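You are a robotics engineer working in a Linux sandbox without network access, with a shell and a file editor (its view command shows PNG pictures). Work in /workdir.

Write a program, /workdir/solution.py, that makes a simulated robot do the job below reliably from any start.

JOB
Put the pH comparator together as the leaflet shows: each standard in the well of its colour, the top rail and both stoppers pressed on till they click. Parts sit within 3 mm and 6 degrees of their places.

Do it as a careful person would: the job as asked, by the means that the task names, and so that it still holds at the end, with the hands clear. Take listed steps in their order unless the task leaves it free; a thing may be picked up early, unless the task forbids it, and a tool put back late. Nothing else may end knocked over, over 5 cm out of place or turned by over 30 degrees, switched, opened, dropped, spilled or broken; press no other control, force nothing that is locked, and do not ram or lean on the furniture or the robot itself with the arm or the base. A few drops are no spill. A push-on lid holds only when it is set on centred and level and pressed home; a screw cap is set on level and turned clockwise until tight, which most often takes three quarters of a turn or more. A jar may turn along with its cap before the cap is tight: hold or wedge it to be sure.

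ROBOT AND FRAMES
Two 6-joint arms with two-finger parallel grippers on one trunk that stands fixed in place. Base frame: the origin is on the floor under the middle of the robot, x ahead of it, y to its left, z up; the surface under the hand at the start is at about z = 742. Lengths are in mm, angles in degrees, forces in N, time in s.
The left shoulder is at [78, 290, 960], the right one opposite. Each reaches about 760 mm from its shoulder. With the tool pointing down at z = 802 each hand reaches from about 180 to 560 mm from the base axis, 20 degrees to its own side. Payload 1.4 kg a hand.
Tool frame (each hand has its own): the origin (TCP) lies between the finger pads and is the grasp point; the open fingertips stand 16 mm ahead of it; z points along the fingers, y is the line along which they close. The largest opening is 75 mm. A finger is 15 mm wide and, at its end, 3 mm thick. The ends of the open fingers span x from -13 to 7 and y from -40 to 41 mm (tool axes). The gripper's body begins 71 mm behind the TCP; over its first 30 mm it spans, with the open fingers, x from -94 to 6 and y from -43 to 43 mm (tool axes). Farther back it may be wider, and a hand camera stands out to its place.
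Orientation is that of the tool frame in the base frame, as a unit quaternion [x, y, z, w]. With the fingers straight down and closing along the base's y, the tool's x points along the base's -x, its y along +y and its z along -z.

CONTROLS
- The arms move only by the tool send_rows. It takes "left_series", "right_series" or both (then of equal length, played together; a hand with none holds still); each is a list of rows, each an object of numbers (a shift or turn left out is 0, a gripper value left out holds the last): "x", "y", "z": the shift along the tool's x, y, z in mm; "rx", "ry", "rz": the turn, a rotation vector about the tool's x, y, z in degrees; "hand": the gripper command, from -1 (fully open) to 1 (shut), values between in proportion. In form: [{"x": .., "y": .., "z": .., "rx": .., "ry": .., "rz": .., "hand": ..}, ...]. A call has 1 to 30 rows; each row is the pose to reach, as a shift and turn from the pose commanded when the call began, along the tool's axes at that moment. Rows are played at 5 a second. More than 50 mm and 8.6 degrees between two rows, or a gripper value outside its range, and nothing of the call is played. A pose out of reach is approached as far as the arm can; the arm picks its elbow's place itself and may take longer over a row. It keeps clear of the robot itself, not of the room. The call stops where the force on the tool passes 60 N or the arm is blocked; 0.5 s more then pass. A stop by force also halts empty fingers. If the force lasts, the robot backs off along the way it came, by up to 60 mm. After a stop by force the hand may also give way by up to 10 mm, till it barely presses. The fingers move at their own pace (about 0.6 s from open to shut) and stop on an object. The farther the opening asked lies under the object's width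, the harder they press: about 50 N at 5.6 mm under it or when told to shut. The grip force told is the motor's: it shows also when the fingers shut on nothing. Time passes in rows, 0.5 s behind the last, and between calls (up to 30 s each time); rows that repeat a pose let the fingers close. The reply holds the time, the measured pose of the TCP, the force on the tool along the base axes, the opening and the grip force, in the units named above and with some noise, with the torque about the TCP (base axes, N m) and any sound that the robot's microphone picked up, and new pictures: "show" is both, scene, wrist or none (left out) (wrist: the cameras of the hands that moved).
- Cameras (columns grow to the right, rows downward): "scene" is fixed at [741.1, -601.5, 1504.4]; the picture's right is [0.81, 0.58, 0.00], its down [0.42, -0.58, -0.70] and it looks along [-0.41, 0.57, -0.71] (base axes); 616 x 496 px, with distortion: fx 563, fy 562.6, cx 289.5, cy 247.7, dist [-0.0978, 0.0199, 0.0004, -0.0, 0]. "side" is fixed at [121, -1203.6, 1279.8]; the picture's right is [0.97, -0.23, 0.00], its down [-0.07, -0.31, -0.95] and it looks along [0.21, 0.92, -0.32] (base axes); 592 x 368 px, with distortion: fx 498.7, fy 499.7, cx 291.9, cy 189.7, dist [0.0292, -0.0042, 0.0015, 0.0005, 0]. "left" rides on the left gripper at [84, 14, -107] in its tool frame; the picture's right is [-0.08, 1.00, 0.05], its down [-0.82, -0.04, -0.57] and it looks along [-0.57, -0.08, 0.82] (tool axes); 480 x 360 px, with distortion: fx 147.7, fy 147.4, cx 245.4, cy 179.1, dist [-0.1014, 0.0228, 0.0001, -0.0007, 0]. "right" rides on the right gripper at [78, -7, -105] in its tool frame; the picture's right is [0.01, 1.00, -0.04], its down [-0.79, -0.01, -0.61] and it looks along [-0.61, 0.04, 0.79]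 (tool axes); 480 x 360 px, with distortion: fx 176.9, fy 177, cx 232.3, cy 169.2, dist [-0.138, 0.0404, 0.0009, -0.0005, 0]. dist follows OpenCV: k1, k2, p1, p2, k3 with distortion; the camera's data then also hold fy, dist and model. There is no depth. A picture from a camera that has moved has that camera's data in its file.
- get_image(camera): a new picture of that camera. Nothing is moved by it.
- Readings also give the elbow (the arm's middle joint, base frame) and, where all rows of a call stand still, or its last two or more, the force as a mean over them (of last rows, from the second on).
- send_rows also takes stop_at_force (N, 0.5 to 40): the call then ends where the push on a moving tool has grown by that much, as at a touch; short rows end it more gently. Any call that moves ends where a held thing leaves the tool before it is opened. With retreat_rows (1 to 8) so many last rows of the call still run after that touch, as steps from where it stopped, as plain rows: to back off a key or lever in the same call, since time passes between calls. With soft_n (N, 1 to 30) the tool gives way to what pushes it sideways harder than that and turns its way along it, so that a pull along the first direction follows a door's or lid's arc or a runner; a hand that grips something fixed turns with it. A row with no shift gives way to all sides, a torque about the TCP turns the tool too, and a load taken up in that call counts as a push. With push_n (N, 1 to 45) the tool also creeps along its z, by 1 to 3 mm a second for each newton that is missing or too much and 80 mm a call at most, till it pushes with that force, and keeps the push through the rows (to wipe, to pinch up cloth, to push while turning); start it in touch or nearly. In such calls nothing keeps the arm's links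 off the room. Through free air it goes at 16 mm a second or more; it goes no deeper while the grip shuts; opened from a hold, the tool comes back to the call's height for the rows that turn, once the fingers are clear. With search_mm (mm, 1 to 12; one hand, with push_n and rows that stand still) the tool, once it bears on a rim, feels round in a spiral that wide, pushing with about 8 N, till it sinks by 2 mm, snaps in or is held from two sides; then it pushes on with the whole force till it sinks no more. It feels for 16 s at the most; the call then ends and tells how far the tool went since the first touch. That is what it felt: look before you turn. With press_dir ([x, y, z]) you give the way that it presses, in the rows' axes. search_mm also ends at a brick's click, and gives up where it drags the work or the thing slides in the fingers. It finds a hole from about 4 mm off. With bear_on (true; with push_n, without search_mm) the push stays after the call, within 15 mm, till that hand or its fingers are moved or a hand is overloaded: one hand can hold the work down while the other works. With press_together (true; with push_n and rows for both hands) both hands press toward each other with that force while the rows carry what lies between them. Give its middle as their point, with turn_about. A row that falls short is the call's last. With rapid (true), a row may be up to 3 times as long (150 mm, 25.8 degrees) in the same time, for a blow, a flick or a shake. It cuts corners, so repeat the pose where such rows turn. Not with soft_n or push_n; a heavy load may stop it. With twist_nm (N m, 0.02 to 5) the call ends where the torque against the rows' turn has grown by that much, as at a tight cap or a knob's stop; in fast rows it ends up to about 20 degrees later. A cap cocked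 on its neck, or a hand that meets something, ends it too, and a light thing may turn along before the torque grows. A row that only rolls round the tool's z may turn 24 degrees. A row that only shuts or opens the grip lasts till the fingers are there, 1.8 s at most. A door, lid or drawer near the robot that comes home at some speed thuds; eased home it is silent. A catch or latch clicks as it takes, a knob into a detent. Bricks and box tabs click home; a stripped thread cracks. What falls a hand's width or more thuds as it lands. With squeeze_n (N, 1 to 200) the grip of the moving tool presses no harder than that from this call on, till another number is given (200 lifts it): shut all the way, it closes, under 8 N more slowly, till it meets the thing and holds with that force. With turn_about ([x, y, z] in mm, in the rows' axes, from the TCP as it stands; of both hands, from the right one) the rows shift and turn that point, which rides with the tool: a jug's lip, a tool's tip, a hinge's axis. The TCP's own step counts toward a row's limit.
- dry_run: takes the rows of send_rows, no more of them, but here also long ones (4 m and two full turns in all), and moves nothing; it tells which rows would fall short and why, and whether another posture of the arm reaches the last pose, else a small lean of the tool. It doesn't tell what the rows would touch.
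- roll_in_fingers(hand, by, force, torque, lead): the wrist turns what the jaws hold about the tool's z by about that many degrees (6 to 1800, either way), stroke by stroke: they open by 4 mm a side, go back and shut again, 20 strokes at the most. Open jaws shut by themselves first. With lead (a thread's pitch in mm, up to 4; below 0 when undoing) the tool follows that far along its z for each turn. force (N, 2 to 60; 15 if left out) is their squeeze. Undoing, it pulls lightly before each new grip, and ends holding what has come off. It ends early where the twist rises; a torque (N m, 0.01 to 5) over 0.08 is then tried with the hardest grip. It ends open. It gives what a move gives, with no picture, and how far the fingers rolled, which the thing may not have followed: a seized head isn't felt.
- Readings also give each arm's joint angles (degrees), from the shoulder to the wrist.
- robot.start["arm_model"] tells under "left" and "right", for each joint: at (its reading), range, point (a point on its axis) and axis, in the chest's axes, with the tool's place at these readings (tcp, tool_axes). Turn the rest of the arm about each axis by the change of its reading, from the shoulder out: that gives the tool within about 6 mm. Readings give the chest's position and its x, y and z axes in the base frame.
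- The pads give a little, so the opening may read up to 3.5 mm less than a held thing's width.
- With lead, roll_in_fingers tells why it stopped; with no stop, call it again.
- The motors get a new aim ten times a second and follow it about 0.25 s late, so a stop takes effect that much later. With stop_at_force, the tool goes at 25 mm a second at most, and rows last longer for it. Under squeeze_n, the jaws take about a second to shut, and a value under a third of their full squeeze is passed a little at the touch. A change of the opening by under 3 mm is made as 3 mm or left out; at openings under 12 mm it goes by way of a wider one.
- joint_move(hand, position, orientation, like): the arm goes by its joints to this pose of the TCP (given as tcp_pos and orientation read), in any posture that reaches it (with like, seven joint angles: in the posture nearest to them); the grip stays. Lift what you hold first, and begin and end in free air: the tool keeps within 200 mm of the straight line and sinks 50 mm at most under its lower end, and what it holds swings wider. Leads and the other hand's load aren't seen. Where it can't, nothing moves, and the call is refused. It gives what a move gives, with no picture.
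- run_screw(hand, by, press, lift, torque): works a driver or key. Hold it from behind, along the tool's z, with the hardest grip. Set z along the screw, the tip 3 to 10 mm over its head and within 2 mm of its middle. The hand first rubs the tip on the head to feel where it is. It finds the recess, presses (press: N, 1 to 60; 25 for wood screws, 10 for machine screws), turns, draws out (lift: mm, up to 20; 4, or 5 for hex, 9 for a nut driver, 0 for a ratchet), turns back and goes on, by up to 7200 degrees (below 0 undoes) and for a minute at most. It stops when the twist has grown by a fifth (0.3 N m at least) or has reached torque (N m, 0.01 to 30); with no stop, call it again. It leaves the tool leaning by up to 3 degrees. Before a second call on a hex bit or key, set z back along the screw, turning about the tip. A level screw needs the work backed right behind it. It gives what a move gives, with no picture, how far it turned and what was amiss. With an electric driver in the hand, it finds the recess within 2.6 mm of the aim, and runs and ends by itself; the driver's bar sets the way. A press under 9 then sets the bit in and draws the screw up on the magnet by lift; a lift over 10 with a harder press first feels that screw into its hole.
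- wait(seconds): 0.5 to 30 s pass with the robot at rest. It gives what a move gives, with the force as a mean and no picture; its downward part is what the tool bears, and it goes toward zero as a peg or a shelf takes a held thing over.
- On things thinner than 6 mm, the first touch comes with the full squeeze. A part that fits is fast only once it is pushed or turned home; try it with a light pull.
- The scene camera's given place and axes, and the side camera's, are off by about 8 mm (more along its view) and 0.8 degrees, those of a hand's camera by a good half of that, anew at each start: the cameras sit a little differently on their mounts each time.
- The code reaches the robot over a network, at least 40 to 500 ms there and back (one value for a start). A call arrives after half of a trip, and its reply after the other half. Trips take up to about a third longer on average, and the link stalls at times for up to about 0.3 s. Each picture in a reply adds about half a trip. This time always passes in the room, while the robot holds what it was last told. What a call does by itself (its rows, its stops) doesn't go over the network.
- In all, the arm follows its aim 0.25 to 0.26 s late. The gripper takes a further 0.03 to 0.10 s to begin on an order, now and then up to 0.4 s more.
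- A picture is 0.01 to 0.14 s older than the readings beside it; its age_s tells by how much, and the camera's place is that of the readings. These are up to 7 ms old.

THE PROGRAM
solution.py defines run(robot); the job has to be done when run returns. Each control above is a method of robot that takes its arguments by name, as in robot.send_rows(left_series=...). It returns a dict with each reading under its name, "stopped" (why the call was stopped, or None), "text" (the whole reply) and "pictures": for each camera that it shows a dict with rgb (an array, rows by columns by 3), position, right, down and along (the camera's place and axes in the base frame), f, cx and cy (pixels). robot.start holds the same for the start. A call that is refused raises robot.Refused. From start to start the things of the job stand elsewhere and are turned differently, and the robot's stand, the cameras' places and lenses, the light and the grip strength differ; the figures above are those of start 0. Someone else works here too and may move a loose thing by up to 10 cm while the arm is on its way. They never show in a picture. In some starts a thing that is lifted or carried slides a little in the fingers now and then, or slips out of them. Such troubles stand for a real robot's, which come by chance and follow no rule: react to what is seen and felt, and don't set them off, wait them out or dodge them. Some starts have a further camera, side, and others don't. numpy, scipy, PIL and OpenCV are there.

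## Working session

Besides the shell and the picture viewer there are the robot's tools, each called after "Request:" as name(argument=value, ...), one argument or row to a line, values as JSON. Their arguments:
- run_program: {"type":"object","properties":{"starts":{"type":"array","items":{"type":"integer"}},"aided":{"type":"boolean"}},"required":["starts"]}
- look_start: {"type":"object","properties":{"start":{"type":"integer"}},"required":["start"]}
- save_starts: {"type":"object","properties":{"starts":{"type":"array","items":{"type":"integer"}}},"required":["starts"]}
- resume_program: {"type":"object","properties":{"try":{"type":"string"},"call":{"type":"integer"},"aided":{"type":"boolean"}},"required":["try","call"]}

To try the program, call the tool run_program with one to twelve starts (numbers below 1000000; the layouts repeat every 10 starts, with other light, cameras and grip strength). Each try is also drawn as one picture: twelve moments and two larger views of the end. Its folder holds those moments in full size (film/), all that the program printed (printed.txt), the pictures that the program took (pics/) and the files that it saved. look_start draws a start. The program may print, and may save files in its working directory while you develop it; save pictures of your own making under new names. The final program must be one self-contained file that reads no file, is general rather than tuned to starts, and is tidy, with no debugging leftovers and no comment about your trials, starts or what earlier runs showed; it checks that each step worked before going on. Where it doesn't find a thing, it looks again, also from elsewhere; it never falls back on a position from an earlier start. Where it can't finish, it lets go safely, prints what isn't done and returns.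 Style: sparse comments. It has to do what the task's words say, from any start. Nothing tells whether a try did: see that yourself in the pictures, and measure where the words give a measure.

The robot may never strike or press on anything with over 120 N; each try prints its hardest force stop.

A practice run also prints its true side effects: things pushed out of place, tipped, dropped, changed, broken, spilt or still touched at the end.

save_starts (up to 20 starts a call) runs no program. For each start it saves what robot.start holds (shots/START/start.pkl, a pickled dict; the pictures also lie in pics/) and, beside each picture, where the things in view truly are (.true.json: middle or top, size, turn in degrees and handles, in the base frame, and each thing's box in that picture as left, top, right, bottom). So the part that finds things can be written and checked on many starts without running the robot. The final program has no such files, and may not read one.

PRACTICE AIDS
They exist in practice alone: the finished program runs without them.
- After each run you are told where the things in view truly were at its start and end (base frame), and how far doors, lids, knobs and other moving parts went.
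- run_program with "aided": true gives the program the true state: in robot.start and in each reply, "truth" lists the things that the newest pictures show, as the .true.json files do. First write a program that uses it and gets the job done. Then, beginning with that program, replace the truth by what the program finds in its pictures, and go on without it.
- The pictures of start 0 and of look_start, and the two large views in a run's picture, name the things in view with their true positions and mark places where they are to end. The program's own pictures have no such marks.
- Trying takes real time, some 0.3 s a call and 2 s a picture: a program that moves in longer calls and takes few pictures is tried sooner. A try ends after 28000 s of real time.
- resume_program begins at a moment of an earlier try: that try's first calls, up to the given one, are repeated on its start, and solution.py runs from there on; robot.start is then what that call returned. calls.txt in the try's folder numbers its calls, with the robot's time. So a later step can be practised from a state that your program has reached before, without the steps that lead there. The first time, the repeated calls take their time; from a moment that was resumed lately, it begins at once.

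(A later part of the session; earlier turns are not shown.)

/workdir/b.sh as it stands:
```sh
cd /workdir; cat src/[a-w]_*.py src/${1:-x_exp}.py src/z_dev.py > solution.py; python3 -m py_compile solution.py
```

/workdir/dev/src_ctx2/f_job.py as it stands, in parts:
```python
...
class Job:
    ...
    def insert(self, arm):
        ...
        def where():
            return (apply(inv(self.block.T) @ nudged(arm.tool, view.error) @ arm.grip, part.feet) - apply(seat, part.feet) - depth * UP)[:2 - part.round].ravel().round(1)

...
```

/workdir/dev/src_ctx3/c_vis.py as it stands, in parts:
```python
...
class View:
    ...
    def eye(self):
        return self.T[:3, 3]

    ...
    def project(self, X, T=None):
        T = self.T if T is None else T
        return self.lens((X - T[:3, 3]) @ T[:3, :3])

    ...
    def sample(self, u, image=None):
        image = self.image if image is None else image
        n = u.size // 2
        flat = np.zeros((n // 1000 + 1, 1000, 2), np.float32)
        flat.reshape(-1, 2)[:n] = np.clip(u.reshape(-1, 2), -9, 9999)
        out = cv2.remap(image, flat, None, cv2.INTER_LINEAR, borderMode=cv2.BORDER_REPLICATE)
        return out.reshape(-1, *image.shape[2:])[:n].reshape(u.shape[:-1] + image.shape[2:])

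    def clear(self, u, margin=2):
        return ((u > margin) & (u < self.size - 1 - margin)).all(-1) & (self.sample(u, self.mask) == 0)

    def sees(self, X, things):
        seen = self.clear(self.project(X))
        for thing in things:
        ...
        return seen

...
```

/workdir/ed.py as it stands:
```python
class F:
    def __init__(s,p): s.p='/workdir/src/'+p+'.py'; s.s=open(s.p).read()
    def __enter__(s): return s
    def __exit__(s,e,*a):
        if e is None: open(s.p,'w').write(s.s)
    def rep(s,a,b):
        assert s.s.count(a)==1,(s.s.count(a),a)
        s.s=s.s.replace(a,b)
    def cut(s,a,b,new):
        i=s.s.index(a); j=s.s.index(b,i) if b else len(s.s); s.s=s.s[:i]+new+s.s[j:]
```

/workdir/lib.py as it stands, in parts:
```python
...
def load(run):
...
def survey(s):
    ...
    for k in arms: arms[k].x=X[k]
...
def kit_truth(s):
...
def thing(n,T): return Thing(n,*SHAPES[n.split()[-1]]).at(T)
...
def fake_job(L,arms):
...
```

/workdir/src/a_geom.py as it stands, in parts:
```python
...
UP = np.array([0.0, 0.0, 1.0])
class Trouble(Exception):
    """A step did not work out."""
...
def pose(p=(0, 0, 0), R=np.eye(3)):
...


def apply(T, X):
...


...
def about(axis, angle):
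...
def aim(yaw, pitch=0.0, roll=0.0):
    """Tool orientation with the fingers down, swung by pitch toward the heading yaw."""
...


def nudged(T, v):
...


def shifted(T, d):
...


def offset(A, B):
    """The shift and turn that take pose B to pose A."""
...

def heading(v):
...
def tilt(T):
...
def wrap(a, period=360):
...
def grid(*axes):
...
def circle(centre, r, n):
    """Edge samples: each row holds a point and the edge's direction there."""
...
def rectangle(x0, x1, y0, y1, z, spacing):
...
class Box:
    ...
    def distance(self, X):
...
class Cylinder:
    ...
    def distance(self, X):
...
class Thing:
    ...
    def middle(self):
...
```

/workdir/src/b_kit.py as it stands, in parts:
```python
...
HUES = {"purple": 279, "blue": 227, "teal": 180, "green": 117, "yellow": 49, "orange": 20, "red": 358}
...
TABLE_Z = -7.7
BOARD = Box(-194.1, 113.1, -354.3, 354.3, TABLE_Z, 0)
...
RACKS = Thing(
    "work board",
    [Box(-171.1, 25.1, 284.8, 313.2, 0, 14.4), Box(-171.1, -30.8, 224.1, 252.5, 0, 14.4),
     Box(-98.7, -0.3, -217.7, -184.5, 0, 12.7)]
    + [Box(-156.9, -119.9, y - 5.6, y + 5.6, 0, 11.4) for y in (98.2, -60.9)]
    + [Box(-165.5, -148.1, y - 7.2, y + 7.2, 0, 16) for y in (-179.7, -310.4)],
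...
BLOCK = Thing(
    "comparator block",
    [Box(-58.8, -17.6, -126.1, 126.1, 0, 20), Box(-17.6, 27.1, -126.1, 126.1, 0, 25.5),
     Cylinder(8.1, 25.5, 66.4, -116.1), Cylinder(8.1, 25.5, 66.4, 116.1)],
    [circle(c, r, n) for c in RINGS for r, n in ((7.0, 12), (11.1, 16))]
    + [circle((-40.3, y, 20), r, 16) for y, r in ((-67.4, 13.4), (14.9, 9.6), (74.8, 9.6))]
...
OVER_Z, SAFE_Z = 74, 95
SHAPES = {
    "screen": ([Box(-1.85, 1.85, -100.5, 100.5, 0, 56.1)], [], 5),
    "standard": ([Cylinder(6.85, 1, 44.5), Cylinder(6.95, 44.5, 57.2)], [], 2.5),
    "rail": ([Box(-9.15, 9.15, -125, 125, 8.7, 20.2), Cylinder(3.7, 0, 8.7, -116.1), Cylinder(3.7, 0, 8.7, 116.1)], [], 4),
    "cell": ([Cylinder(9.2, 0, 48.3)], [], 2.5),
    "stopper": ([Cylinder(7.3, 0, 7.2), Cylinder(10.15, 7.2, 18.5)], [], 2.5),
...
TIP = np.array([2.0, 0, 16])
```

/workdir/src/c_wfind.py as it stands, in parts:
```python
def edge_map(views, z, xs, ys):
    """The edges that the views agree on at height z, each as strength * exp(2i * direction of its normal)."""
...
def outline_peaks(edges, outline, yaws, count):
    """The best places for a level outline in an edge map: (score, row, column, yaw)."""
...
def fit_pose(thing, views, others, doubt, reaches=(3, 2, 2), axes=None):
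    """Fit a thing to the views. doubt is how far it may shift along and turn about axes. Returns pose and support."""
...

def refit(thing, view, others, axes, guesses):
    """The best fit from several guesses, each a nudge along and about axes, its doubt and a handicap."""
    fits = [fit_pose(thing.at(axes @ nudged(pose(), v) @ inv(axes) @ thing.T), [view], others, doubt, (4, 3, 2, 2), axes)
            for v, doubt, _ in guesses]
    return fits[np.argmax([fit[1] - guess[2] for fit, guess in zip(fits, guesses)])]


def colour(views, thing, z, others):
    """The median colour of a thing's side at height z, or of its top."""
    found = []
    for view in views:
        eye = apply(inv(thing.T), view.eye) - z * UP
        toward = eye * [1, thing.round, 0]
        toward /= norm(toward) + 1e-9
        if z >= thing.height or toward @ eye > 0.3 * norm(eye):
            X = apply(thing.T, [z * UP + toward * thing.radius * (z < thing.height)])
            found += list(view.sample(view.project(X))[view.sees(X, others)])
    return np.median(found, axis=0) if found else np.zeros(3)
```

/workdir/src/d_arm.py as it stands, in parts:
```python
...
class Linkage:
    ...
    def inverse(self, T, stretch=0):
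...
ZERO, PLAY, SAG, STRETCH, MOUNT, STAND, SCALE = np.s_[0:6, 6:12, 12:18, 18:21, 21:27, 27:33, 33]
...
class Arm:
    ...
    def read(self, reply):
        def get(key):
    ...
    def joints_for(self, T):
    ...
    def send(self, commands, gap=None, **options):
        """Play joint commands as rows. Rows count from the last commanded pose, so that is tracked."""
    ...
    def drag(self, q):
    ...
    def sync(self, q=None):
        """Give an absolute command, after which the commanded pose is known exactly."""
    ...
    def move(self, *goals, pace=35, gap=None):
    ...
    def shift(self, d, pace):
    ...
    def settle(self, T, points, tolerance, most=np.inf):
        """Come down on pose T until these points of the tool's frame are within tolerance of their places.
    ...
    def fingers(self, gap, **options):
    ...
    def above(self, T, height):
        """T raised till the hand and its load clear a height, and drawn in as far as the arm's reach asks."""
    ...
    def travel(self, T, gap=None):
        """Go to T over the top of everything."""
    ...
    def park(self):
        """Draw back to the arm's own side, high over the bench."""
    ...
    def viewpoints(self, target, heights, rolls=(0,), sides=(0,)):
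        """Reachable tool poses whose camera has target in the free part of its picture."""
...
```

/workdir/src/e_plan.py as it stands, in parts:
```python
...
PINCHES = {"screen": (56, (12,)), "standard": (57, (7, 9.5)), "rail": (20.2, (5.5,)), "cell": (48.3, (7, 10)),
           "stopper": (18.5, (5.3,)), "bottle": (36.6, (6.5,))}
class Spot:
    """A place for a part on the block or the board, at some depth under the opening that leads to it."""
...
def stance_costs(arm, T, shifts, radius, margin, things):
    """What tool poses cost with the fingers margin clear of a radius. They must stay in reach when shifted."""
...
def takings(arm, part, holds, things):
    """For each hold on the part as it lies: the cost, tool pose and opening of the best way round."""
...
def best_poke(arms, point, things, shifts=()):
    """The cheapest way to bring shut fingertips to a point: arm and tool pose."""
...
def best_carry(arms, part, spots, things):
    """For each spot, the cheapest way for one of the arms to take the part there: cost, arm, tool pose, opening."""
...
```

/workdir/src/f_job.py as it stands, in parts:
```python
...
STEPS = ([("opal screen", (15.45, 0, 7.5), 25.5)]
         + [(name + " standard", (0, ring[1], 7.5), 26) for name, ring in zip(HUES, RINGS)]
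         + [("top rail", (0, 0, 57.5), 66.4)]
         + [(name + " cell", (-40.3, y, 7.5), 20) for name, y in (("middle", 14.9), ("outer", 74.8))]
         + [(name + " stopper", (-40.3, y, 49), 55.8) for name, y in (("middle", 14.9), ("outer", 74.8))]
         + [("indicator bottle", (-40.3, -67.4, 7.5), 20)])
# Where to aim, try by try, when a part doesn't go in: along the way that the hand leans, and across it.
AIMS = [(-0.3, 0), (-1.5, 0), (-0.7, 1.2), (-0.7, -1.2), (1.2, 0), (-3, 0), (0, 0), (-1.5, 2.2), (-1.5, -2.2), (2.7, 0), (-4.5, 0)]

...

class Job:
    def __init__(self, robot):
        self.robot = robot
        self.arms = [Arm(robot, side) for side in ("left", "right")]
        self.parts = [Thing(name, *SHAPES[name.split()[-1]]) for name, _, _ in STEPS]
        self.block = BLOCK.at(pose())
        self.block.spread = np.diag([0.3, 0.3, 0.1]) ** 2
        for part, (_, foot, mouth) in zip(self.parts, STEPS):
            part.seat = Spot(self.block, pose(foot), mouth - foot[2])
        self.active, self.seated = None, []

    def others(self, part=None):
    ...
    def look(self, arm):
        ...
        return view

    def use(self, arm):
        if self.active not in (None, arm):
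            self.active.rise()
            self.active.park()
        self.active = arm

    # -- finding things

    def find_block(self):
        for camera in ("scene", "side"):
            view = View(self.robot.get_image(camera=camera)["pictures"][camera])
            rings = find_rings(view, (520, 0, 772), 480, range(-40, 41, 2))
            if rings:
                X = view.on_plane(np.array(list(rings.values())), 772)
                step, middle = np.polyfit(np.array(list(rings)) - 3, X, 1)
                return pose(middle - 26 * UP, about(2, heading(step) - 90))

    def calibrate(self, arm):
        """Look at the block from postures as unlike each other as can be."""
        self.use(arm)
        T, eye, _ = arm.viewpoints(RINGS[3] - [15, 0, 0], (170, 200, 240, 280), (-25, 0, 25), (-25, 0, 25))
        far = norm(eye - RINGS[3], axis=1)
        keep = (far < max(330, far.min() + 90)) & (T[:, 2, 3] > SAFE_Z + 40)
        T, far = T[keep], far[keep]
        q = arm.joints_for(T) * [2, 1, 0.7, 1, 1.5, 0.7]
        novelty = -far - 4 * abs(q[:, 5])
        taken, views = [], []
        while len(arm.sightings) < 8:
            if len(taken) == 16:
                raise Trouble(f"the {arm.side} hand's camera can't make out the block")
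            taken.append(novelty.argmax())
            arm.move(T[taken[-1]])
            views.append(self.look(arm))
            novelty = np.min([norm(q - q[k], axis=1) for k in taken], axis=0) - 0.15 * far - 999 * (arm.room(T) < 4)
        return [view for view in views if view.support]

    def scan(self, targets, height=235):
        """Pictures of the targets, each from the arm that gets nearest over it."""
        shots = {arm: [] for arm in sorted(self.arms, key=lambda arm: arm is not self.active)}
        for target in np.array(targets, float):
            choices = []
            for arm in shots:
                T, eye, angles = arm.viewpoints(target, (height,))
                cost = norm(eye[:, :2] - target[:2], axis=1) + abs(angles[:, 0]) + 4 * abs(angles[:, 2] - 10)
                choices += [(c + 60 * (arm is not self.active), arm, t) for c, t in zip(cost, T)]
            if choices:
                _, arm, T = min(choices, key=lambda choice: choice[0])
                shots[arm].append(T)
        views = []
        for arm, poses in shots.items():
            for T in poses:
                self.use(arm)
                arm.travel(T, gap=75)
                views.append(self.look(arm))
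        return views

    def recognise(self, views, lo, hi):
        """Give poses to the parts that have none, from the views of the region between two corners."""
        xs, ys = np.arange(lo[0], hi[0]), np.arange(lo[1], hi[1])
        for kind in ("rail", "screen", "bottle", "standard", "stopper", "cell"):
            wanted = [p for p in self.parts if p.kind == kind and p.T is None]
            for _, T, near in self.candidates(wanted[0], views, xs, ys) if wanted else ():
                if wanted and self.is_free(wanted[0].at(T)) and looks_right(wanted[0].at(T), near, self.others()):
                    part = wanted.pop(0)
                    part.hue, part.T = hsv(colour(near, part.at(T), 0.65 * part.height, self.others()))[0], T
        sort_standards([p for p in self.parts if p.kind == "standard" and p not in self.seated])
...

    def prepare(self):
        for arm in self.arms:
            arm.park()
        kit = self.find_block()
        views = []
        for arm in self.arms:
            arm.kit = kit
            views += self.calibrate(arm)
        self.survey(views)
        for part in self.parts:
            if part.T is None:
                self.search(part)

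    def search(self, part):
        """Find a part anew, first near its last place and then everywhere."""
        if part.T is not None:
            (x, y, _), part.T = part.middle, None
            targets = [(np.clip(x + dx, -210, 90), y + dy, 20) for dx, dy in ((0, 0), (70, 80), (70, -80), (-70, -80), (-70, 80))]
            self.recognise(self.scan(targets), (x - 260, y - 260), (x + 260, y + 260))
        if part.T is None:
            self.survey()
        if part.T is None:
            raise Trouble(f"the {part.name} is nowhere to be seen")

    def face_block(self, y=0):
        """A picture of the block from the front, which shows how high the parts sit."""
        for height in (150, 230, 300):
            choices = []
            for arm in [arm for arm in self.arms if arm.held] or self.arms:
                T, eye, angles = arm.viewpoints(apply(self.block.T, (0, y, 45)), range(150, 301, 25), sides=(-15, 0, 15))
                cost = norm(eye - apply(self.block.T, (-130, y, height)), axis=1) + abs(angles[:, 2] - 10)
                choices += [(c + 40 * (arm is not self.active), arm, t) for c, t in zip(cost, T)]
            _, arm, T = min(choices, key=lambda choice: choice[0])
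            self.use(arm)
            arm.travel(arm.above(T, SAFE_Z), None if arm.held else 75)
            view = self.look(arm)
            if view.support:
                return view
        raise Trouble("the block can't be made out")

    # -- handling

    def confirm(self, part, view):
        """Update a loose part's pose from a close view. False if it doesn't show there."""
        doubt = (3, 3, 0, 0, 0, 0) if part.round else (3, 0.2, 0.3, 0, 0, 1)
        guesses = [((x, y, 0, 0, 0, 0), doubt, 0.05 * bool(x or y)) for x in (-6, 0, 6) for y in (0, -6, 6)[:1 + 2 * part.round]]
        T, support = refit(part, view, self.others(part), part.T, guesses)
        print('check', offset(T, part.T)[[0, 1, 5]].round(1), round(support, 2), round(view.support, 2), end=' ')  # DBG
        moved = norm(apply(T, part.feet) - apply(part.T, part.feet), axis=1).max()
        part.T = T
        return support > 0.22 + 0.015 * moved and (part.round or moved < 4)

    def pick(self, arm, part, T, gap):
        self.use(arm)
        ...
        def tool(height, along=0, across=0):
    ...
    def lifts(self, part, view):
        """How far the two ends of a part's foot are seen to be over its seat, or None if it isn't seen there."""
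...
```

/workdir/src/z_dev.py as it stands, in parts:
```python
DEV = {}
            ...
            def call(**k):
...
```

```bash
cd /workdir && export OMP_NUM_THREADS=1 OPENBLAS_NUM_THREADS=1 && cat > t.py <<'E'
from ed import F
with F('a_geom') as f:
    f.cut('class Trouble','# -------------','''class Trouble(Exception):
    """The job can't go on."""


class Setback(Trouble):
    """A step did not work out, but may do so when tried anew."""


''')
    f.rep('''    def at(self, T):''','''    def half_width(self, direction):
        """Half of what it measures between pads that close along a direction of its own frame."""
        return self.radius if abs(direction[2]) < 0.5 else (self.height - self.solids[0].lo[2]) / 2

    def at(self, T):''')
with F('d_arm') as f:
    f.rep('''    def tool_at(self''','''    def call(self, control, **arguments):
        try:
            self.read(getattr(self.robot, control)(**arguments))
            hitch = self.reply["stopped"] or "out of reach" * ("out of reach" in self.reply["text"])
        except self.robot.Refused as refusal:
            hitch = str(refusal)
        if hitch:
            self.command, self.synced = self.reading, False
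        if self.held:
            self.held.T = self.tool @ self.grip
            if not self.clasps(self.held):
                self.held, hitch = None, "the part slipped out"
        if hitch:
            raise Setback(f"{self.side} hand: {hitch}")

    def tool_at(self''')
    f.rep('def send(self, commands, gap=None, **options):','def send(self, commands, gap=None):')
    f.cut('''            self.read(self.robot.send_rows(**{self.side + "_series": rows}''','''    def drag''','''            self.command = self.command @ nudged(pose(), steps[-1])
            self.call("send_rows", **{self.side + "_series": rows})
            trail = self.linkage.inverse(self.command) - self.q
            self.lag = np.where(abs(trail) > 0.5 * self.drag(self.q), np.sign(trail), self.lag)

''')
    f.cut('''        self.read(self.robot.joint_move''','''    def lead''','''        self.command, self.synced = pose(p, Rotation.from_quat(quat).as_matrix()), True
        self.call("joint_move", hand=self.side, position=p.tolist(), orientation=quat.tolist(), like=np.insert(q, 2, 0).tolist())

    def within_limits(self, q):
        if (q < self.linkage.limits[0] + 1).any() or (q > self.linkage.limits[1] - 1).any():
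            raise Setback(f"the {self.side} hand can't get there")
        return q

''')
    f.rep('qa, qb = self.joints_for(A), self.joints_for(B)','qa, qb = self.joints_for(A), self.within_limits(self.joints_for(B))')
    f.rep('''        q = self.joints_for(T)
        J =''','''        q = self.within_limits(self.joints_for(T))
        J =''')
    f.rep('if miss > most or not self.synced:','if miss > most or self.snapped:')
    f.rep('''            if self.snapped or not self.synced:
                break
        if self.synced:
            self.send(''','''            if self.snapped:
                break
        self.send(''')
    f.cut('    def fingers','    def hang','''    def fingers(self, gap):
        self.call("send_rows", **{self.side + "_series": [{"hand": float(np.clip(1 - gap / 37.5, -1, 1))}] * 2})

    def clasps(self, part):
        half = part.half_width(self.grip[1])
        return abs(self.gap + 0.6 - 2 * half * self.x[SCALE]) < 1.2 + 0.1 * half

''')
with F('e_plan') as f:
    f.cut('class Spot','def hand_points','''class Spot:
    """A place for a part on the block or the board, at some depth under the opening that leads to it.

    entries are the poses, in the spot's frame, in which the part may be let go; rest is the one that it then takes.
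    """

    def __init__(self, base, local, depth, entries, rest=np.eye(4)):
        self.base, self.local, self.depth, self.entries, self.rest = base, local, depth, entries.reshape(-1, 4, 4), rest
        self.over = max(OVER_Z - local[2, 3], depth + 14)

    @property
    def T(self):
        return self.base.T @ self.local


def turns(part):
    """The turns that leave a part as it is."""
    return pose(R=about(2, np.arange(0, 360, 10 if part.round else 180)))


def tipped(part, *angles):
    """The part's poses when tipped over the lower edge of its body, to all sides."""
    edge = np.array([(np.sign(a) * part.solids[0].hi[0], 0, part.solids[0].lo[2]) for a in angles])
    return turns(part)[:, None] @ pose(edge, about(1, angles)) @ pose(-edge)


''')
    f.cut('def grips','def stance_costs','''def pinching(point, R, depth):
    """Tool poses that have a point between the pads, depth behind their tips."""
    return pose(point - (R @ np.c_[2 - 0.364 * depth, 0 * depth, 16 - depth][..., None])[..., 0], R)


def grips(part):
    """Tables of tool poses on the part, with a price for each column; a column is one hold, turned round with the part."""
    (top, depths), alongs = PINCHES[part.kind], (0,) if part.round else range(-90, 91, 15)
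    if tilt(part.T) < 30:
        pitch, depth, along = grid((-20, -10, 0, 8, 15, 21, 27, 33, 39, 45, 50), depths, alongs)
        holds = pinching(np.c_[0 * along, along, top - depth], aim(90, pitch), depth)
        return [(part.T @ turns(part)[:, None] @ holds, ((pitch - 15) / 15) ** 2 + 0.3 * (max(depths) - depth) + (along / 30) ** 2)]
    lying, tables = bool(tilt(part.T) < 140), []
    level = about(2, heading(part.T[:3, 2])) @ about(1, (tilt(part.T) - 90) * lying)
    across, endwise = (top - depths[0], range(0, 360, 180 if lying else 30)), (part.height - part.half_width(UP), (90, 270))
    for z, yaws in [across] * bool(part.round) + [endwise] * lying:
        yaw, pitch, along, z = grid(yaws, (-42, -38, -33, -20, -10, 0, 10, 20, 30, 38, 43, 47), alongs, (z,))
        s, c = np.sin(np.radians(pitch)), np.cos(np.radians(pitch))
        depth = np.minimum((part.radius - 2 - 4 * abs(s)) / (c + 0.364 * s), 5)
        T = pinching(apply(part.T, np.c_[0 * z, along, z]), level @ aim(yaw, pitch), depth)
        tables.append((T[None], (pitch / 30) ** 2 + (along / 30) ** 2))
    return tables


''')
    f.cut('def takings','def best_poke','''def takings(arm, T, half, things):
    """For each column of tool poses: the cost, pose and opening of its best one."""
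    margins = (3, 5, 8)
    cost = np.concatenate([stance_costs(arm, T, [OVER_Z * UP], half, margin, things) for margin in margins])
    k, i = np.divmod(cost.argmin(0), len(T))
    return cost.min(0), T[i, np.arange(len(i))], 2 * (half + np.take(margins, k)) * arm.x[SCALE]


def landings(arm, part, spot, holds, things):
    """For each hold: the cost of bringing the part to a spot, and the entry that suits best."""
    lean = abs(tilt(spot.entries) - tilt(spot.rest))[:, None]
    # A bar that enters leaning is let go at the opening and pushed upright.
    leaning = (lean[..., None] > 1) * (spot.depth > 0 and not part.round)
    height = leaning * (spot.depth - 3)
    P = shifted(spot.T @ spot.entries[:, None], height * UP)
    shifts = [(spot.over - height) * UP, leaning * (UP - P[..., :3, 2]) * (part.height - 8) + 15 * UP]
    cost = stance_costs(arm, P @ holds, shifts, part.half_width(holds[0, :, 1]), 3, things) + 6 * (lean > 1) + lean / 3
    return cost.min(0), spot.entries[cost.argmin(0)]


''')
    f.rep('raise Trouble("no hand reaches the place to press")','raise Setback("no hand reaches the place to press")')
    f.cut('''    holds, price = grips(part)
''',None,'''    ways = [(np.inf, None, None, None)] * len(spots)
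    for arm, (table, price) in itertools.product(arms, grips(part)):
        holds = inv(part.T) @ table[0]
        cost, T, gap = takings(arm, table, part.half_width(holds[0, :, 1]), things)
        ok = np.flatnonzero(cost < np.inf)
        for n, spot in enumerate(spots if len(ok) else ()):
            total = (cost + price)[ok] + landings(arm, part, spot, holds[ok], things)[0]
            if total.min() < ways[n][0]:
                ways[n] = total.min(), arm, T[ok[total.argmin()]], gap[ok[total.argmin()]]
    return ways


def open_places(things, room, count):
    """Places on the board with that much room round them, the first in reach of both arms, the rest far apart."""
    X = grid(range(-170, 90, 15), range(-270, 220, 15), (0,)).T
    X = X[np.min([thing.distance(X + 8 * UP) for thing in things], axis=0) > room]
    places, far = [], -norm(X - [-100, 0, 0], axis=1)
    for _ in range(min(count, len(X))):
        places.append(X[far.argmax()])
        far = norm(X[:, None] - places, axis=2).min(1) - 0.3 * norm(X - [-100, 0, 0], axis=1)
    return places


def standing_spots(part, block, things):
    """Places where a part can stand for a while."""
    if part.kind == "standard":
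        spots = [Spot(block, pose((-40.3, y, 7.5)), 12.5, tipped(part, -8, 0, 8)) for y in (14.9, 74.8, -67.4)]
    elif part.kind == "screen":
        spots = [Spot(RACKS, pose((-156.8, y, 0)), 16, turns(part)) for y in (-245, -225, -265)]
    elif part.kind == "rail":
        spots = [Spot(RACKS, pose((x, y, 2.7)), 0, tipped(part, -44, -36, 0, 36, 44)) for x in (-133, -144) for y in (-5, 42)]
    else:
        spots = [Spot(RACKS, pose(p), 0, tipped(part, -8, 0, 8)) for p in open_places(things, 26, 10)]
    spine = np.linspace(*part.feet, 30) + 12 * UP
    return [s for s in spots if all(t.distance(apply(s.T, spine)).min() > part.radius + 4 for t in things if t.kind in SHAPES)]


def lying_spots(part, things):
    """Places where a round part can lie with its foot away from the robot."""
    rest = pose(part.radius * UP, about(1, -90)) @ pose(-part.height / 2 * UP)
    return [Spot(RACKS, pose(p, about(2, yaw)), 0, rest @ turns(part), rest)
            for p in open_places(things, part.height / 2 + 10, 6 * part.round) for yaw in (-80, -40, 0, 40, 80)]


def route(arms, part, seat, things):
    """The cheapest way to a part's seat, if need be over spots where it is taken anew.

    Returns the whole cost and, for the first carry, the spot, arm, tool pose and opening.
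    """
    goals = [(0, seat)]

    def cheapest(T):
        ways = best_carry(arms, part.at(T), [spot for _, spot in goals], things)
        return min(((cost + more, spot, *way) for (cost, *way), (more, spot) in zip(ways, goals)), key=lambda way: way[0])

    best = cheapest(part.T)
    for spots in standing_spots(part, seat.base, things), lying_spots(part, things) if tilt(part.T) > 30 else []:
        if best[0] > 15 and spots:
            onward = [(cheapest(spot.T @ spot.rest)[0] + (3 if spot.base is seat.base else 12), spot) for spot in spots]
            goals += sorted((goal for goal in onward if goal[0] < best[0]), key=lambda goal: goal[0])[:12]
            best = cheapest(part.T)
    return best


''')
E
python3 t.py; cat > pl.py <<'E'
from lib import *
import time
def world(s):
    return [thing(n,pose(p,about(2,0 if n.split()[-1] not in('rail','screen') else yaw))) for n,p,yaw in kit_truth(s)]
def seat_of(part,foot,mouth):
    return Spot(BLOCK,pose(foot),mouth-foot[2],pose(R=about(1,-np.arange(0,1 if part.round else 28,3)))[:,None]@turns(part))
def chain(arms,part,seat,things):
    out=[];p=part.at(part.T); t0=time.time()
    for k in range(4):
        c,spot,arm,T,gap=route(arms,p,seat,things)
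        if c==np.inf: out.append('--'+''.join(a.side[0] for a in arms if any(takings(a,t,p.half_width((inv(p.T)@t[0,0])[:,1]),things)[0].min()<1e9 for t,_ in grips(p)))); break
        out.append(f"{arm.side[0]}{c:.0f}"+('S' if spot is seat else 'L' if tilt(spot.rest)>1 else 'u'))
        if spot is seat or QUICK: break
        p=p.at(spot.T@spot.rest)
    return '>'.join(out)+f'({time.time()-t0:.0f}s)'
QUICK=True
if __name__=='__main__':
  rng=np.random.default_rng(int(sys.argv[1]))
  for s in map(int,sys.argv[1:]):
    V,A=survey(s); arms=list(A.values()); parts=world(s); todo=list(parts); print(s,end=' ')
    for name,foot,mouth in STEPS:
        part=[p for p in todo if p.name==name or (p.kind in('cell','stopper') and p.kind in name)][0]; todo.remove(part)
        seat=seat_of(part,foot,mouth); things=[RACKS,BLOCK]+[p for p in parts if p is not part]
        if name.split()[0] in('blue','orange','top','outer','indicator') or name=='middle stopper':
            while 1:
                u=rng.random(); c=(part.T[:3,3]*u+seat.T[:3,3]*(1-u)+rng.normal(0,40,3))*[1,1,0]
                T=pose(c+part.radius*UP,about(2,rng.uniform(0,360) if part.round else rng.uniform(-20,20)+180*rng.integers(2))@about(1,90))@pose(-part.height/2*UP)
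                if name=='middle stopper': T=pose(c+part.height*UP,about(1,180))
                X=apply(T,np.r_[np.linspace([0,0,0],[0,0,part.height],6),np.linspace(*part.feet,20)+10*UP])
                if c[0]>-185 and c[0]<100 and min(t.distance(X).min() for t in things)>part.radius: break
            print(name.split()[1][:3],c[:2].round().astype(int).tolist(),int(heading(T[:3,2])),chain(arms,part.at(T),seat,things),end=' | ',flush=True)
        part.T=seat.T
    print()
E
(timeout 550 python3 pl.py 0 1 2 > v/p0.txt 2>&1 &) ; timeout 550 python3 pl.py 4 3 9 > v/p1.txt 2>&1; sleep 20; cat v/p0.txt v/p1.txt
```

```text
0 sta [-89, 40] -125 r15S(11s) | sta [3, 250] 140 l11S(0s) | rai [-79, -13] -3 l18S(4s) | cel [61, -163] -7 r26L(43s) | sto [-133, -144] 0 --r(40s) | sto [-82, -58] -154 l8S(0s) | bot [36, -259] -103 r6S(0s) | 
1 sta [23, 170] -1 l65L(8s) | sta [-17, 154] 158 l28u(9s) | rai [-99, 75] 167 l14S(0s) | cel [-56, -264] 58 r33L(22s) | sto [14, -218] 0 --(18s) | sto [-114, -1] -2 l26L(25s) | bot [-63, -418] 49 r21L(28s) | 
2 sta [36, 77] 86 --(6s) | sta [-107, 202] 153 r40L(8s) | rai [-93, 74] 2 l33S(3s) | cel [-109, 4] -152 r13S(0s) | sto [-1, -142] 0 --(29s) | sto [-87, 83] -179 r9S(0s) | 4 sta [-49, 344] -141 l25S(10s) | sta [-63, 133] -164 l12S(0s) | rai [-106, 83] 0 l14S(0s) | cel [27, -176] -29 r27L(41s) | sto [-152, -109] 0 --(37s) | sto [-115, 41] 81 l8S(0s) | bot [53, -232] -131 r7S(0s) | 
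3 sta [52, 248] -21 --(9s) | sta [-45, 175] 175 l24u(10s) | rai [-104, 82] -9 l14S(0s) | cel [-126, -241] -58 r25L(21s) | sto [-79, 21] 0 --(18s) | sto [-144, -86] 150 r24L(20s) | bot [-22, -242] 13 r26L(23s) | 
9 sta [-182, 285] -37 l50L(6s) | sta [-126, 332] -155 l36L(8s) | rai [-104, 84] -6 r48u(3s) | cel [-111, 23] 173 r9S(0s) | sto [-148, -25] 0 r77L(27s) | sto [-118, -144] -93 r9S(0s) | bot [-57, -235] 1 r21L(33s) | 
```

```bash
cd /workdir && export OMP_NUM_THREADS=1 OPENBLAS_NUM_THREADS=1 && cat > t.py <<'E'
from ed import F
with F('e_plan') as f:
    f.rep('''    return cost.min(0), spot.entries[cost.argmin(0)]''','''    cost[:, (spot.depth > 0) & (abs(holds[:, 2, 1]) > 0.5)] = np.inf
    return cost.min(0), spot.entries[cost.argmin(0)]''')
    f.cut('''    rest = pose(part.radius''','''            for p in open_places(things, part.height''','''    lies = [pose((part.radius + part.height / 2 * np.sin(np.radians(abs(a)))) * UP, about(1, a - 90)) @ pose(-part.height / 2 * UP)
            for a in (0, -12, 12)]
    return [Spot(RACKS, pose(p, about(2, yaw)), 0, lies @ turns(part)[::3, None], lies[0])
''')
with F('c_wfind') as f:
    f.rep('def refit(thing, view, others','def refit(thing, views, others')
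    f.rep('thing.T), [view], others, doubt, (4','thing.T), views, others, doubt, (4')
    f.cut('def colour(',None,'''def colour(views, thing, z, others):
    """The median hue, saturation and value of a thing's side at height z, or of its top."""
    found = []
    for view in views:
        eye = apply(inv(thing.T), view.eye) - z * UP
        toward = eye * [1, thing.round, 0]
        toward /= norm(toward) + 1e-9
        if z >= thing.height or toward @ eye > 0.3 * norm(eye):
            X = apply(thing.T, [z * UP + toward * thing.radius * (z < thing.height)])
            found += list(view.sample(view.project(X))[view.sees(X, others)])
    return cv2.cvtColor(np.float32([[np.median(found or [(0, 0, 0)], axis=0)]]), cv2.COLOR_RGB2HSV)[0, 0]


def looks_right(part, views, others):
    """Whether the colours at the part's pose are the part's own."""
    top = part.height - 5 * (tilt(part.T) > 30)
    (hue, tint, light), side = (colour(views, part, z, others) for z in (top, 0.65 * part.height))
    if part.kind == "rail":
        return 0 < light < 140
    if part.kind == "bottle":
        return tint > 0.3 and abs(wrap(hue)) < 25
    return tint < 0.26 and light > 115 and (part.kind != "standard" or side[1] > 0.33)


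def sort_standards(parts):
    """Share out the poses found among the standards so that the hues seen there fit best."""
    found = [(part.T, part.hue) for part in parts if part.T is not None]
    misfit = wrap(np.subtract.outer([hue for _, hue in found], [HUES[part.name.split()[0]] for part in parts]))
    for part in parts:
        part.T = None
    for i, j in zip(*linear_sum_assignment(np.minimum(misfit ** 2, 40 ** 2))):
        if abs(misfit[i, j]) < 25:
            parts[j].T, parts[j].hue = found[i]


def is_free(part, things):
    top = apply(part.T, [0, 0, 0.8 * part.height])
    return min(thing.distance(top) for thing in things) > min(part.radius, 6) - 1


def attitudes(part, fallen):
    """The ways in which a part may rest: its poses over the ground, its outline from above, that outline's height and yaws."""
    (r, l, h), low = part.solids[-1 if part.round else 0].hi, part.solids[0].hi[0]
    ways = [([pose()], circle(0, r, 64), h, [0]) if part.round else ([pose()], rectangle(-r, r, -l, l, 0, 1), h, range(0, 180, 2))]
    if fallen:
        half = part.half_width(UP)
        lying = [pose(part.radius * UP, about(1, a)) @ pose((half - h) * UP) for a in (-90, 90)]
        ways.append((lying, rectangle(-half, half, -part.length, part.length, 0, 1), part.radius * (2 - part.round),
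                     range(0, 180, 5 if part.round else 2)))
    if fallen and part.kind == "stopper":
        ways.append(([pose(h * UP, about(1, 180))], circle(0, r, 64), h - part.solids[0].hi[2], [0]))
    return ways


def candidates(part, views, things, xs, ys, fallen):
    """Poses at which the views show the part, the clearest first, each with the views that show it best."""
    found = []
    grounds = (0, TABLE_Z, 7.5, 14.4, 22) if fallen else (0, TABLE_Z)
    for (poses, outline, height, yaws), ground in itertools.product(attitudes(part, fallen), grounds):
        z = ground + 1.5 * (part.kind == "rail")
        peaks = outline_peaks(edge_map(views, z + height, xs, ys), outline, yaws, 30 if part.round else 4)
        for (score, i, j, yaw), rest in itertools.product(peaks, poses):
            axes = pose((xs[i], ys[j], z), about(2, yaw))
            guess, lying = part.at(axes @ rest), abs(rest[2, 2]) < 0.5
            rim = BOARD.distance(np.array([xs[i], ys[j], TABLE_Z / 2]))
            if score < 0.25 or not (rim < 3 if ground >= 0 else rim > -3 or not part.round) or not is_free(guess, things):
                continue
            near = sorted((v for v in views if v.clear(v.project(guess.middle))), key=lambda v: norm(v.eye - guess.middle))[:6]
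            if near and (not part.round or looks_right(guess, near, things)):
                propped = lying and ground > 0
                doubt = (3, 3, 4 * propped, 0, 8 * propped, 4) if part.round else (3, 5, 3, 1, 0, 2)
                T, support = fit_pose(guess, near, things, (3, 5, 0.5, 0.3, 0, 2) if part.kind == "screen" else doubt,
                                      (3, 3, 2, 2)[not lying:], axes)
                if score * support > 0.1 and is_free(part.at(T), things) and looks_right(part.at(T), near, things):
                    found.append((support * score ** 0.3 * (0.9 if ground > 0 else 1), T, near))
    return sorted(found, key=lambda f: -f[0])


''')
    f.rep("(r, l, h), low = part.solids[-1 if part.round else 0].hi, part.solids[0].hi[0]","r, l, h = part.solids[-1 if part.round else 0].hi")
with F('f_job') as f:
    f.cut('AIMS = [','class Job','''AIMS = [(-0.9, 0), (-1.8, 0.3), (-0.8, -0.9), (-0.8, 0.9), (0.3, 0), (-3, 0), (-1.3, -1.8), (-1.3, 1.8), (1.7, 0), (-0.9, 0), (-4.3, 0)]


''')
    f.rep('''            part.seat = Spot(self.block, pose(foot), mouth - foot[2])
''','''            leans = pose(R=about(1, -np.arange(0, 1 if part.round else 28, 3)))
            part.seat = Spot(self.block, pose(foot), mouth - foot[2], leans[:, None] @ turns(part))
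''')
    f.cut('''    def use(self''','''    # -- finding''','''    def use(self, arm):
        if self.active is not arm:
            if self.active:
                self.active.rise()
                self.active.park()
            self.active = arm
            if arm:
                arm.park()

    def view_from(self, choices):
        """A picture from the cheapest of the (cost, arm, tool pose) choices that can be reached."""
        for _, arm, T in sorted(choices, key=lambda choice: choice[0])[:20:5]:
            try:
                self.use(arm)
                arm.travel(arm.above(T, SAFE_Z), None if arm.held else 75)
                return self.look(arm)
            except Setback as setback:
                print(setback)
        raise Trouble("no hand gets to where it can look")

''')
    f.cut('''            arm.move(T[taken[-1]])''','''            novelty = np.min''','''            try:
                arm.move(T[taken[-1]])
                views.append(self.look(arm))
            except Setback:
                arm.sync()
''')
    f.cut('''            if choices:
''','''    def prepare''','''            if choices:
                shots[min(choices, key=lambda choice: choice[0])[1]].append(choices)
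        return [self.view_from(choices) for each in shots.values() for choices in each]

    def recognise(self, views, lo, hi, fallen):
        """Give poses to the parts that have none, from the views of the region between two corners."""
        xs, ys = np.arange(max(lo[0], -290), min(hi[0], 170)), np.arange(lo[1], hi[1])
        for kind in ("rail", "screen", "bottle", "standard", "stopper", "cell"):
            wanted = [p for p in self.parts if p.kind == kind and p.T is None]
            for _, T, near in candidates(wanted[0], views, self.others(), xs, ys, fallen) if wanted else ():
                if wanted and is_free(wanted[0].at(T), self.others()) and looks_right(wanted[0].at(T), near, self.others()):
                    part = wanted.pop(0)
                    part.hue, part.T = colour(near, part.at(T), 0.65 * part.height, self.others())[0], T
        sort_standards([p for p in self.parts if p.kind == "standard" and p not in self.seated])

    def survey(self, views, fallen):
        targets = [(x, y, 20) for k, y in enumerate(range(-420, 400, 125)) for x in (30, -90, -200)[::(-1) ** k]]
        self.recognise(views + self.scan(targets), (-290, -560), (170, 480), fallen)

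''')
    f.rep('self.survey(views)','self.survey(views, fallen=False)')
    f.cut('''    def search(self''',None,'''    def search(self, part):
        """Find a part anew, first near its last place and then everywhere."""
        views = []
        if part.T is not None:
            (x, y, _), part.T = part.middle, None
            views = self.scan([(np.clip(x + dx, -210, 90), y + dy, 20) for dx, dy in ((0, 0), (70, 80), (70, -80), (-70, -80), (-70, 80))])
            self.recognise(views, (x - 230, y - 260), (x + 230, y + 260), fallen=True)
        if part.T is None:
            self.survey(views, fallen=True)
        if part.T is None:
            raise Trouble(f"the {part.name} is nowhere to be seen")
        print('found', part.middle.round(), round(tilt(part.T)), round(heading(part.T[:3, 1]) - 90))  # DBG

    def face_block(self, eye):
        """A picture of the block from about that point of its frame; failing that, from higher up."""
        for rise in (0, 70, 140):
            choices = []
            for arm in [arm for arm in self.arms if arm.held] or self.arms:
                T, eyes, angles = arm.viewpoints(apply(self.block.T, (0, eye[1] / 2, 45)), range(150, 301, 25), sides=(-15, 0, 15))
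                cost = norm(eyes - apply(self.block.T, eye) - rise * UP, axis=1) + abs(angles[:, 2] - 10)
                choices += [(c + 40 * (arm is not self.active), arm, t) for c, t in zip(cost, T)]
            view = self.view_from(choices)
            if view.support:
                return view
        raise Trouble("the block can't be made out")

    # -- carrying

    def confirm(self, part, view):
        """Update a loose part's pose from a close view. False if it doesn't show there."""
        doubt = (3, 3, 0, 0, 0, 3) if part.round else (3, 0.2, 0.3, 0, 0, 1)
        guesses = [((x, y, 0, 0, 0, 0), doubt, 0.05 * bool(x or y)) for x in (-6, 0, 6) for y in (0, -6, 6)[:1 + 2 * part.round]]
        T, support = refit(part, [view], self.others(part), pose(part.middle, about(2, heading(part.T[:3, 1]) - 90)), guesses)
        print('check', offset(T, part.T)[[0, 1, 5]].round(1), round(support, 2), round(view.support, 2), end=' ')  # DBG
        moved = norm(apply(T, part.feet) - apply(part.T, part.feet), axis=1).max()
        part.T = T
        return support > 0.22 + 0.015 * moved and (part.round or moved < 4)

    def pick(self, arm, part, T, gap):
        self.use(arm)
        arm.grip = inv(T) @ part.T
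        over = arm.above(shifted(T, 35 * UP), OVER_Z)
        arm.travel(over, gap)
        arm.settle(over, [TIP], 2)
        view = self.look(arm)
        if not self.confirm(part, view):
            raise Setback("it isn't where it was")
        T = nudged(part.T @ inv(arm.grip), -view.error)
        arm.move(shifted(T, 20 * UP), pace=15)
        if not arm.settle(T, [TIP], 1.3, 7):
            raise Setback("the fingers don't get down round it")
        arm.fingers(0)
        if not arm.clasps(part):
            arm.fingers(gap)
            raise Setback("it wasn't between the fingers")
        # The pads centre and align the part; what the hand is off along them stays.
        off = offset(inv(nudged(arm.tool, view.error)) @ part.T @ inv(arm.grip), pose())
        print('gap', arm.gap, 'off', off[:3].round(1))  # DBG
        arm.held, arm.grip = part, nudged(pose(), off * [1, 0, 1, 0, 1, 0]) @ arm.grip
        arm.shift(30 * UP, 8)

    def in_hand(self, arm):
        """A picture that tells where the block is and how the part sits between the fingers."""
        part, view = arm.held, self.look(arm)
        guesses = [((0, y, 0, 0, 0, 0), (0.5, 1, 0.5, 0.7, 0.5, 0.5), 0.02 * abs(y)) for y in (0, -1.5, 1.5)]
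        guesses += [((*way * slide, 0, 0, 0), (1, 1, 1, 0.7, 0.5, 0.5), 0.08)
                    for way in (UP, -view.tool[2, :3]) for slide in (2.5, 5) if part.round]
        T, support = refit(part.at(view.tool @ arm.grip), [view], self.others(part), view.tool, guesses)
        view.grip = inv(view.tool) @ T
        print('\\n  in hand', offset(view.grip @ inv(arm.grip), pose()).round(1), round(support, 2), round(view.support, 2), end=' ')  # DBG
        return view

    def line_up(self, arm, spot):
        """Bring the held part over a spot, following the block if that was moved. Returns the entry to use."""
        for _ in range(3):
            (cost,), (entry,) = landings(arm, arm.held, spot, inv(arm.grip)[None], self.others(arm.held))
            if cost == np.inf:
                break
            print('  lean', round(tilt(entry)), end=' ')  # DBG
            planned, T = spot.T, spot.T @ entry @ inv(arm.grip)
            arm.travel(shifted(T, spot.over * UP))
            arm.settle(shifted(T, spot.over * UP), apply(arm.grip, arm.held.feet), 2)
            view = self.look(arm)
            if spot.base is RACKS or view.support and norm(offset(spot.T, planned)) < 8:
                arm.move(shifted(T, (spot.depth + 14) * UP), pace=10)
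                return entry
            self.face_block((-100, 0, 220))
        raise Setback("it can't be lined up with its place")

    def put(self, arm, spot):
        """Set the held part into a spot and let go."""
        part, entry, jolts = arm.held, self.line_up(arm, spot), 0
        leaning = spot.depth and not part.round and tilt(entry) > 1

        def miss():
            return apply(inv(spot.T) @ nudged(arm.tool, view.error) @ view.grip, part.feet) - apply(entry, part.feet)

        def lower(height, enough):
            start, drop = arm.tool, miss()[:, 2].mean() - height
            for more in (0, 2, 4):
                if arm.snapped or more and (miss()[:, 2].max() < enough or arm.force[2] > 3):
                    break
                arm.move(shifted(start, -(drop + more) * UP), pace=3)
            print('then', miss()[:2 - part.round].ravel().round(1), round(spot.depth), arm.force, end=' ')  # DBG
            return miss()[:, 2].max() < enough + 1.5 * leaning

        for along, across in AIMS:
            view = self.in_hand(arm)
            if abs(miss()[:, :2]).max() > 15 or not (view.support or spot.base is RACKS):
                raise Setback("its place is no longer under it")
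            T = spot.T @ pose((spot.depth + 3) * UP) @ entry @ inv(view.grip)
            T = shifted(T, (along + 0.6 * (not part.round)) * np.cross(T[:3, 1], UP) + across * T[:3, 1] * [1, 1, 0])
            arm.settle(nudged(T, -view.error), apply(view.grip, part.feet), 0.8 if spot.depth else 2, 7)
            print('at', miss()[:2 - part.round].ravel().round(1), end=' ')  # DBG
            if not spot.depth:
                done = lower(-1.5, 0.5) or miss()[:, 2].min() < 7
            elif leaning:
                done = lower(spot.depth - 2, spot.depth - 0.7) and abs(miss()[:, :2]).max() < 1.4
            else:
                done = lower(spot.depth - 5.5, spot.depth - 2.5) and (lower(-3, 2) or miss()[:, 2].mean() < max(spot.depth / 2, 5.5))
            if done or arm.snapped:
                break
            # A touch well over the opening shows that the part has slid in the fingers.
            early = miss()[:, 2].mean() - spot.depth
            if early > 2:
                jolts, arm.grip = jolts + 1, shifted(arm.grip, -min(early, 6) * view.tool[2, :3])
            arm.shift(14 * UP, 8)
            if jolts > part.round:
                raise Setback("it has slid in the fingers")
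        else:
            raise Setback("it won't go in")
        print('\\n  released, block', offset(self.block.T, pose())[[0, 1, 5]].round(1))  # DBG
        arm.held, part.T = None, spot.T @ spot.rest
        arm.fingers(arm.gap + 7 + leaning * tilt(entry) / 6)
        if leaning and not arm.snapped:
            arm.shift(spot.T[:3, 0] * (3 - entry[0, 2] * (part.height - 8)), 2)
        elif abs(arm.tool[2, 1]) > 0.25:
            arm.shift(-18 * arm.tool[:3, 2], 3)
        arm.rise()

    def carry(self, part):
        """Take a part to its seat or a stage nearer; one that won't go in is set aside to be taken anew."""
        cost, target, arm, T, gap = route(self.arms, part, part.seat, self.others(part))
        if cost == np.inf:
            return self.shove(part)
        print(part.name, arm.side, round(180 - tilt(T)), round(cost), 'relay' * (target is not part.seat), end=' ')  # DBG
        self.pick(arm, part, T, gap)
        for spot in [target, *standing_spots(part, self.block, self.others(part)), *lying_spots(part, self.others(part)), target, target]:
            try:
                self.put(arm, spot)
                return self.search(part) if spot.base is RACKS else None
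            except Setback as setback:
                print('!!', setback)  # DBG
                if not arm.held:
                    raise
        raise Trouble(f"the {part.name} can't be set down")

    # -- pressing and pushing

    def poke(self, point, things, shifts=()):
        """Bring shut fingertips to a point given in the block's frame."""
        planned = self.block.T
        arm, T = best_poke(self.arms, apply(planned, point), things, shifts)
        self.use(arm)
        arm.travel(shifted(T, 22 * UP), 0)
        view = self.look(arm)
        if not view.support or norm(offset(self.block.T, planned)) > 8:
            raise Setback("the block isn't where it was")
        arm.settle(nudged(self.block.T @ inv(planned) @ T, -view.error), [TIP], 1.2, 9)
        return arm

    def press(self, part, y, lift, force):
        """Press on a part that sits lift over its seat."""
        arm = self.poke(apply(part.seat.local, (0, y, part.height + lift + 4)), self.others())
        arm.shunned.append(arm.q)
        arm.shift(-6 * UP, 3)
        arm.press(TIP, force)
        arm.rise()

    def push_end(self, part, end, length):
        """Push a bar along its length from one end."""
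        way = -end * (length + 5) * part.T[:3, 1] * [1, 1, 0]
        passed = [thing.at(shifted(thing.T, -k * way)) for thing in self.others(part) for k in (0, 0.33, 0.67, 1)]
        arm = self.poke(apply(inv(self.block.T) @ part.T, (0, end * (part.length + 9), part.height - 6)), [part, *passed], [way])
        arm.shift(way, 1.5 + length / 20)
        arm.shift(-10 * way / norm(way), 4)
        arm.rise()

    def shove(self, part):
        """Slide a bar out from beside whatever keeps the fingers off it."""
        things = self.others(part)
        for length, end in itertools.product(() if part.round else (30, 45, 60, 75), (-1, 1)):
            moved = part.at(part.T @ pose((0, -end * length, 0)))
            ahead = apply(moved.T, np.outer(range(-length, 12, 4), (0, -end, 0)) + (0, -end * part.length, 8))
            if all(t.distance(ahead).min() > part.radius - 2 for t in things) and route(self.arms, moved, part.seat, things)[0] < 60:
                self.push_end(part, end, length + 8)
                return self.search(part)
        raise Setback("no hand can take it from there")

    def seat_fit(self, part, views):
        """The pose in which a part is seen in its seat or just over it, or None."""
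        levels = np.linspace(0, part.seat.depth, int(part.seat.depth / 4) + 2)
        doubt = (0.2, 0.2, 1, 0, 0, 0) if part.round else (0.2, 2, 1, 0.5, 0, 0)
        guesses = [((0, 0, (a + b) / 2, np.degrees((b - a) / 2 / part.length), 0, 0), doubt, 0.03 * bool(a or b))
                   for a, b in (zip(levels, levels) if part.round else itertools.product(levels, levels))]
        T, support = refit(part.at(part.seat.T), views, self.others(part), part.seat.T, guesses)
        print('  lifts', apply(inv(part.seat.T) @ T, part.feet)[:, 2].round(1), round(support, 2), round(views[-1].support, 2))  # DBG
        return T if support > 0.2 else None

    def secure(self, part):
        """See that a part sits right in its seat, help it down if not, and press it till it clicks if it is meant to."""
        for k in range(7):
            y = part.seat.local[1, 3]
            T = self.seat_fit(part, [self.look(self.active)]) if part.round and not k else None
            if T is None or T[2, 3] > part.seat.T[2, 3] + 2.5:
                T = self.seat_fit(part, [self.face_block(eye) for eye in ((-110, y - 50, 230), (-110, y + 50, 180))])
            if T is None:
                raise Setback("it isn't in its place")
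            part.T, lifts = T, apply(inv(part.seat.T) @ T, part.feet)[:, 2]
            end, fast = np.sign(lifts[1] - lifts[0]), any(arm.snapped for arm in self.arms)
            if fast if part.kind in ("rail", "stopper") else lifts.max() < 3:
                return self.seated.append(part)
            try:
                if part.kind == "screen" and lifts.max() > part.seat.depth - 4 > lifts.min():
                    self.push_end(part, end, 3 + k)
                elif lifts.max() < 4.5 and part.kind in ("rail", "stopper"):
                    self.press(part, (0, 0.6, -0.6)[k % 3] * part.feet[1, 1], lifts.max(), 48)
                elif k < 2:
                    self.press(part, 0.5 * end * part.feet[1, 1], lifts.max(), 8)
                else:
                    return
            except Setback as setback:
                print(f"{part.name}: {setback}")

    def fit(self, part):
        for arm in self.arms:
            arm.snapped, arm.shunned = False, []
        lost = False
        for _ in range(10):
            if lost:
                self.search(part)
            lost = False
            for step in self.carry, self.secure:
                try:
                    if step == self.carry or norm((part.T - part.seat.T)[:2, 3]) < 8:
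                        step(part)
                except Setback as setback:
                    print(f"{part.name}: {setback}")
                    self.active.shunned.append(self.active.q)
                    lost = True
            if part in self.seated:
                return
        raise Trouble(f"the {part.name} couldn't be put in")

''')
E
python3 t.py; cat > src/x_exp.py <<'E'

def main(robot):
    job = Job(robot); DEV['job'] = job
    job.prepare()
    P = {p.name: p for p in job.parts}
    for name, where, tip in (("blue standard", None, 0), ("green standard", (-60, 170), 0), ("orange standard", (-30, 40), 0), ("outer cell", None, 0), ("middle cell", (-100, -150), 25),
                             ("outer stopper", (-100, -280), 0), ("middle stopper", (-90, -20), 30), ("indicator bottle", (40, -200), 20)):
        part = P[name]
        c, spot, arm, T, gap = route(job.arms, part, part.seat, job.others(part))
        try:
            job.pick(arm, part, T, gap)
            arm.rise()
            if where: arm.travel(shifted(arm.tool, np.r_[where - part.T[:2, 3], 0]))
            if tip: arm.move(arm.tool @ pose(R=about(1, -tip)))
            arm.held = None
            arm.fingers(60)
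            part.T = None
        except Setback as e:
            print(e); arm.held = None; arm.fingers(60)
    DEV['notes'] = len(DEV['log'])
    job.scan([(x, y, 20) for k, y in enumerate(range(-420, 400, 125)) for x in (30, -90, -200)[::(-1) ** k]])
E
cat > src/x_full.py <<'E'

def main(robot):
    job = Job(robot); DEV['job'] = job
    job.prepare()
    for part in job.parts:
        job.fit(part)
    job.use(None)
    DEV['summary'] = 'DONE'
E
cat > t.py <<'E'
from lib import *
import time
for run in ('018_start4','018_start5','017_start3'):
    L,V,arms=load('runs/'+run)
    job=fake_job(L,arms); t=time.time()
    S=[v for v in V if not v.parts]; old=V[len(S)].parts
    job.recognise(S,(-290,-560),(170,480),False)
    print([None if p.T is None else round(float(norm(p.T[:3,3]-old.get(p.name,pose())[:3,3])),1) for p in job.parts],time.time()-t)
E
python3 t.py; sh b.sh x_exp
```

```text
[0.0, 0.0, 0.0, 0.0, 0.0, 0.0, 0.0, 322.2, 0.0, 0.0, 0.3, 0.0, 0.0, 0.0] 23.462925672531128
[0.0, 0.0, 0.0, 0.0, 0.0, 0.0, 0.0, 0.0, 0.1, 0.0, 0.0, 0.0, 0.0, 0.0] 19.7238552570343
[0.0, 0.0, 0.0, 0.0, 0.0, 0.0, 0.0, 0.0, 0.8, 0.0, 0.0, 0.0, 0.0, 0.0] 18.252413988113403
```

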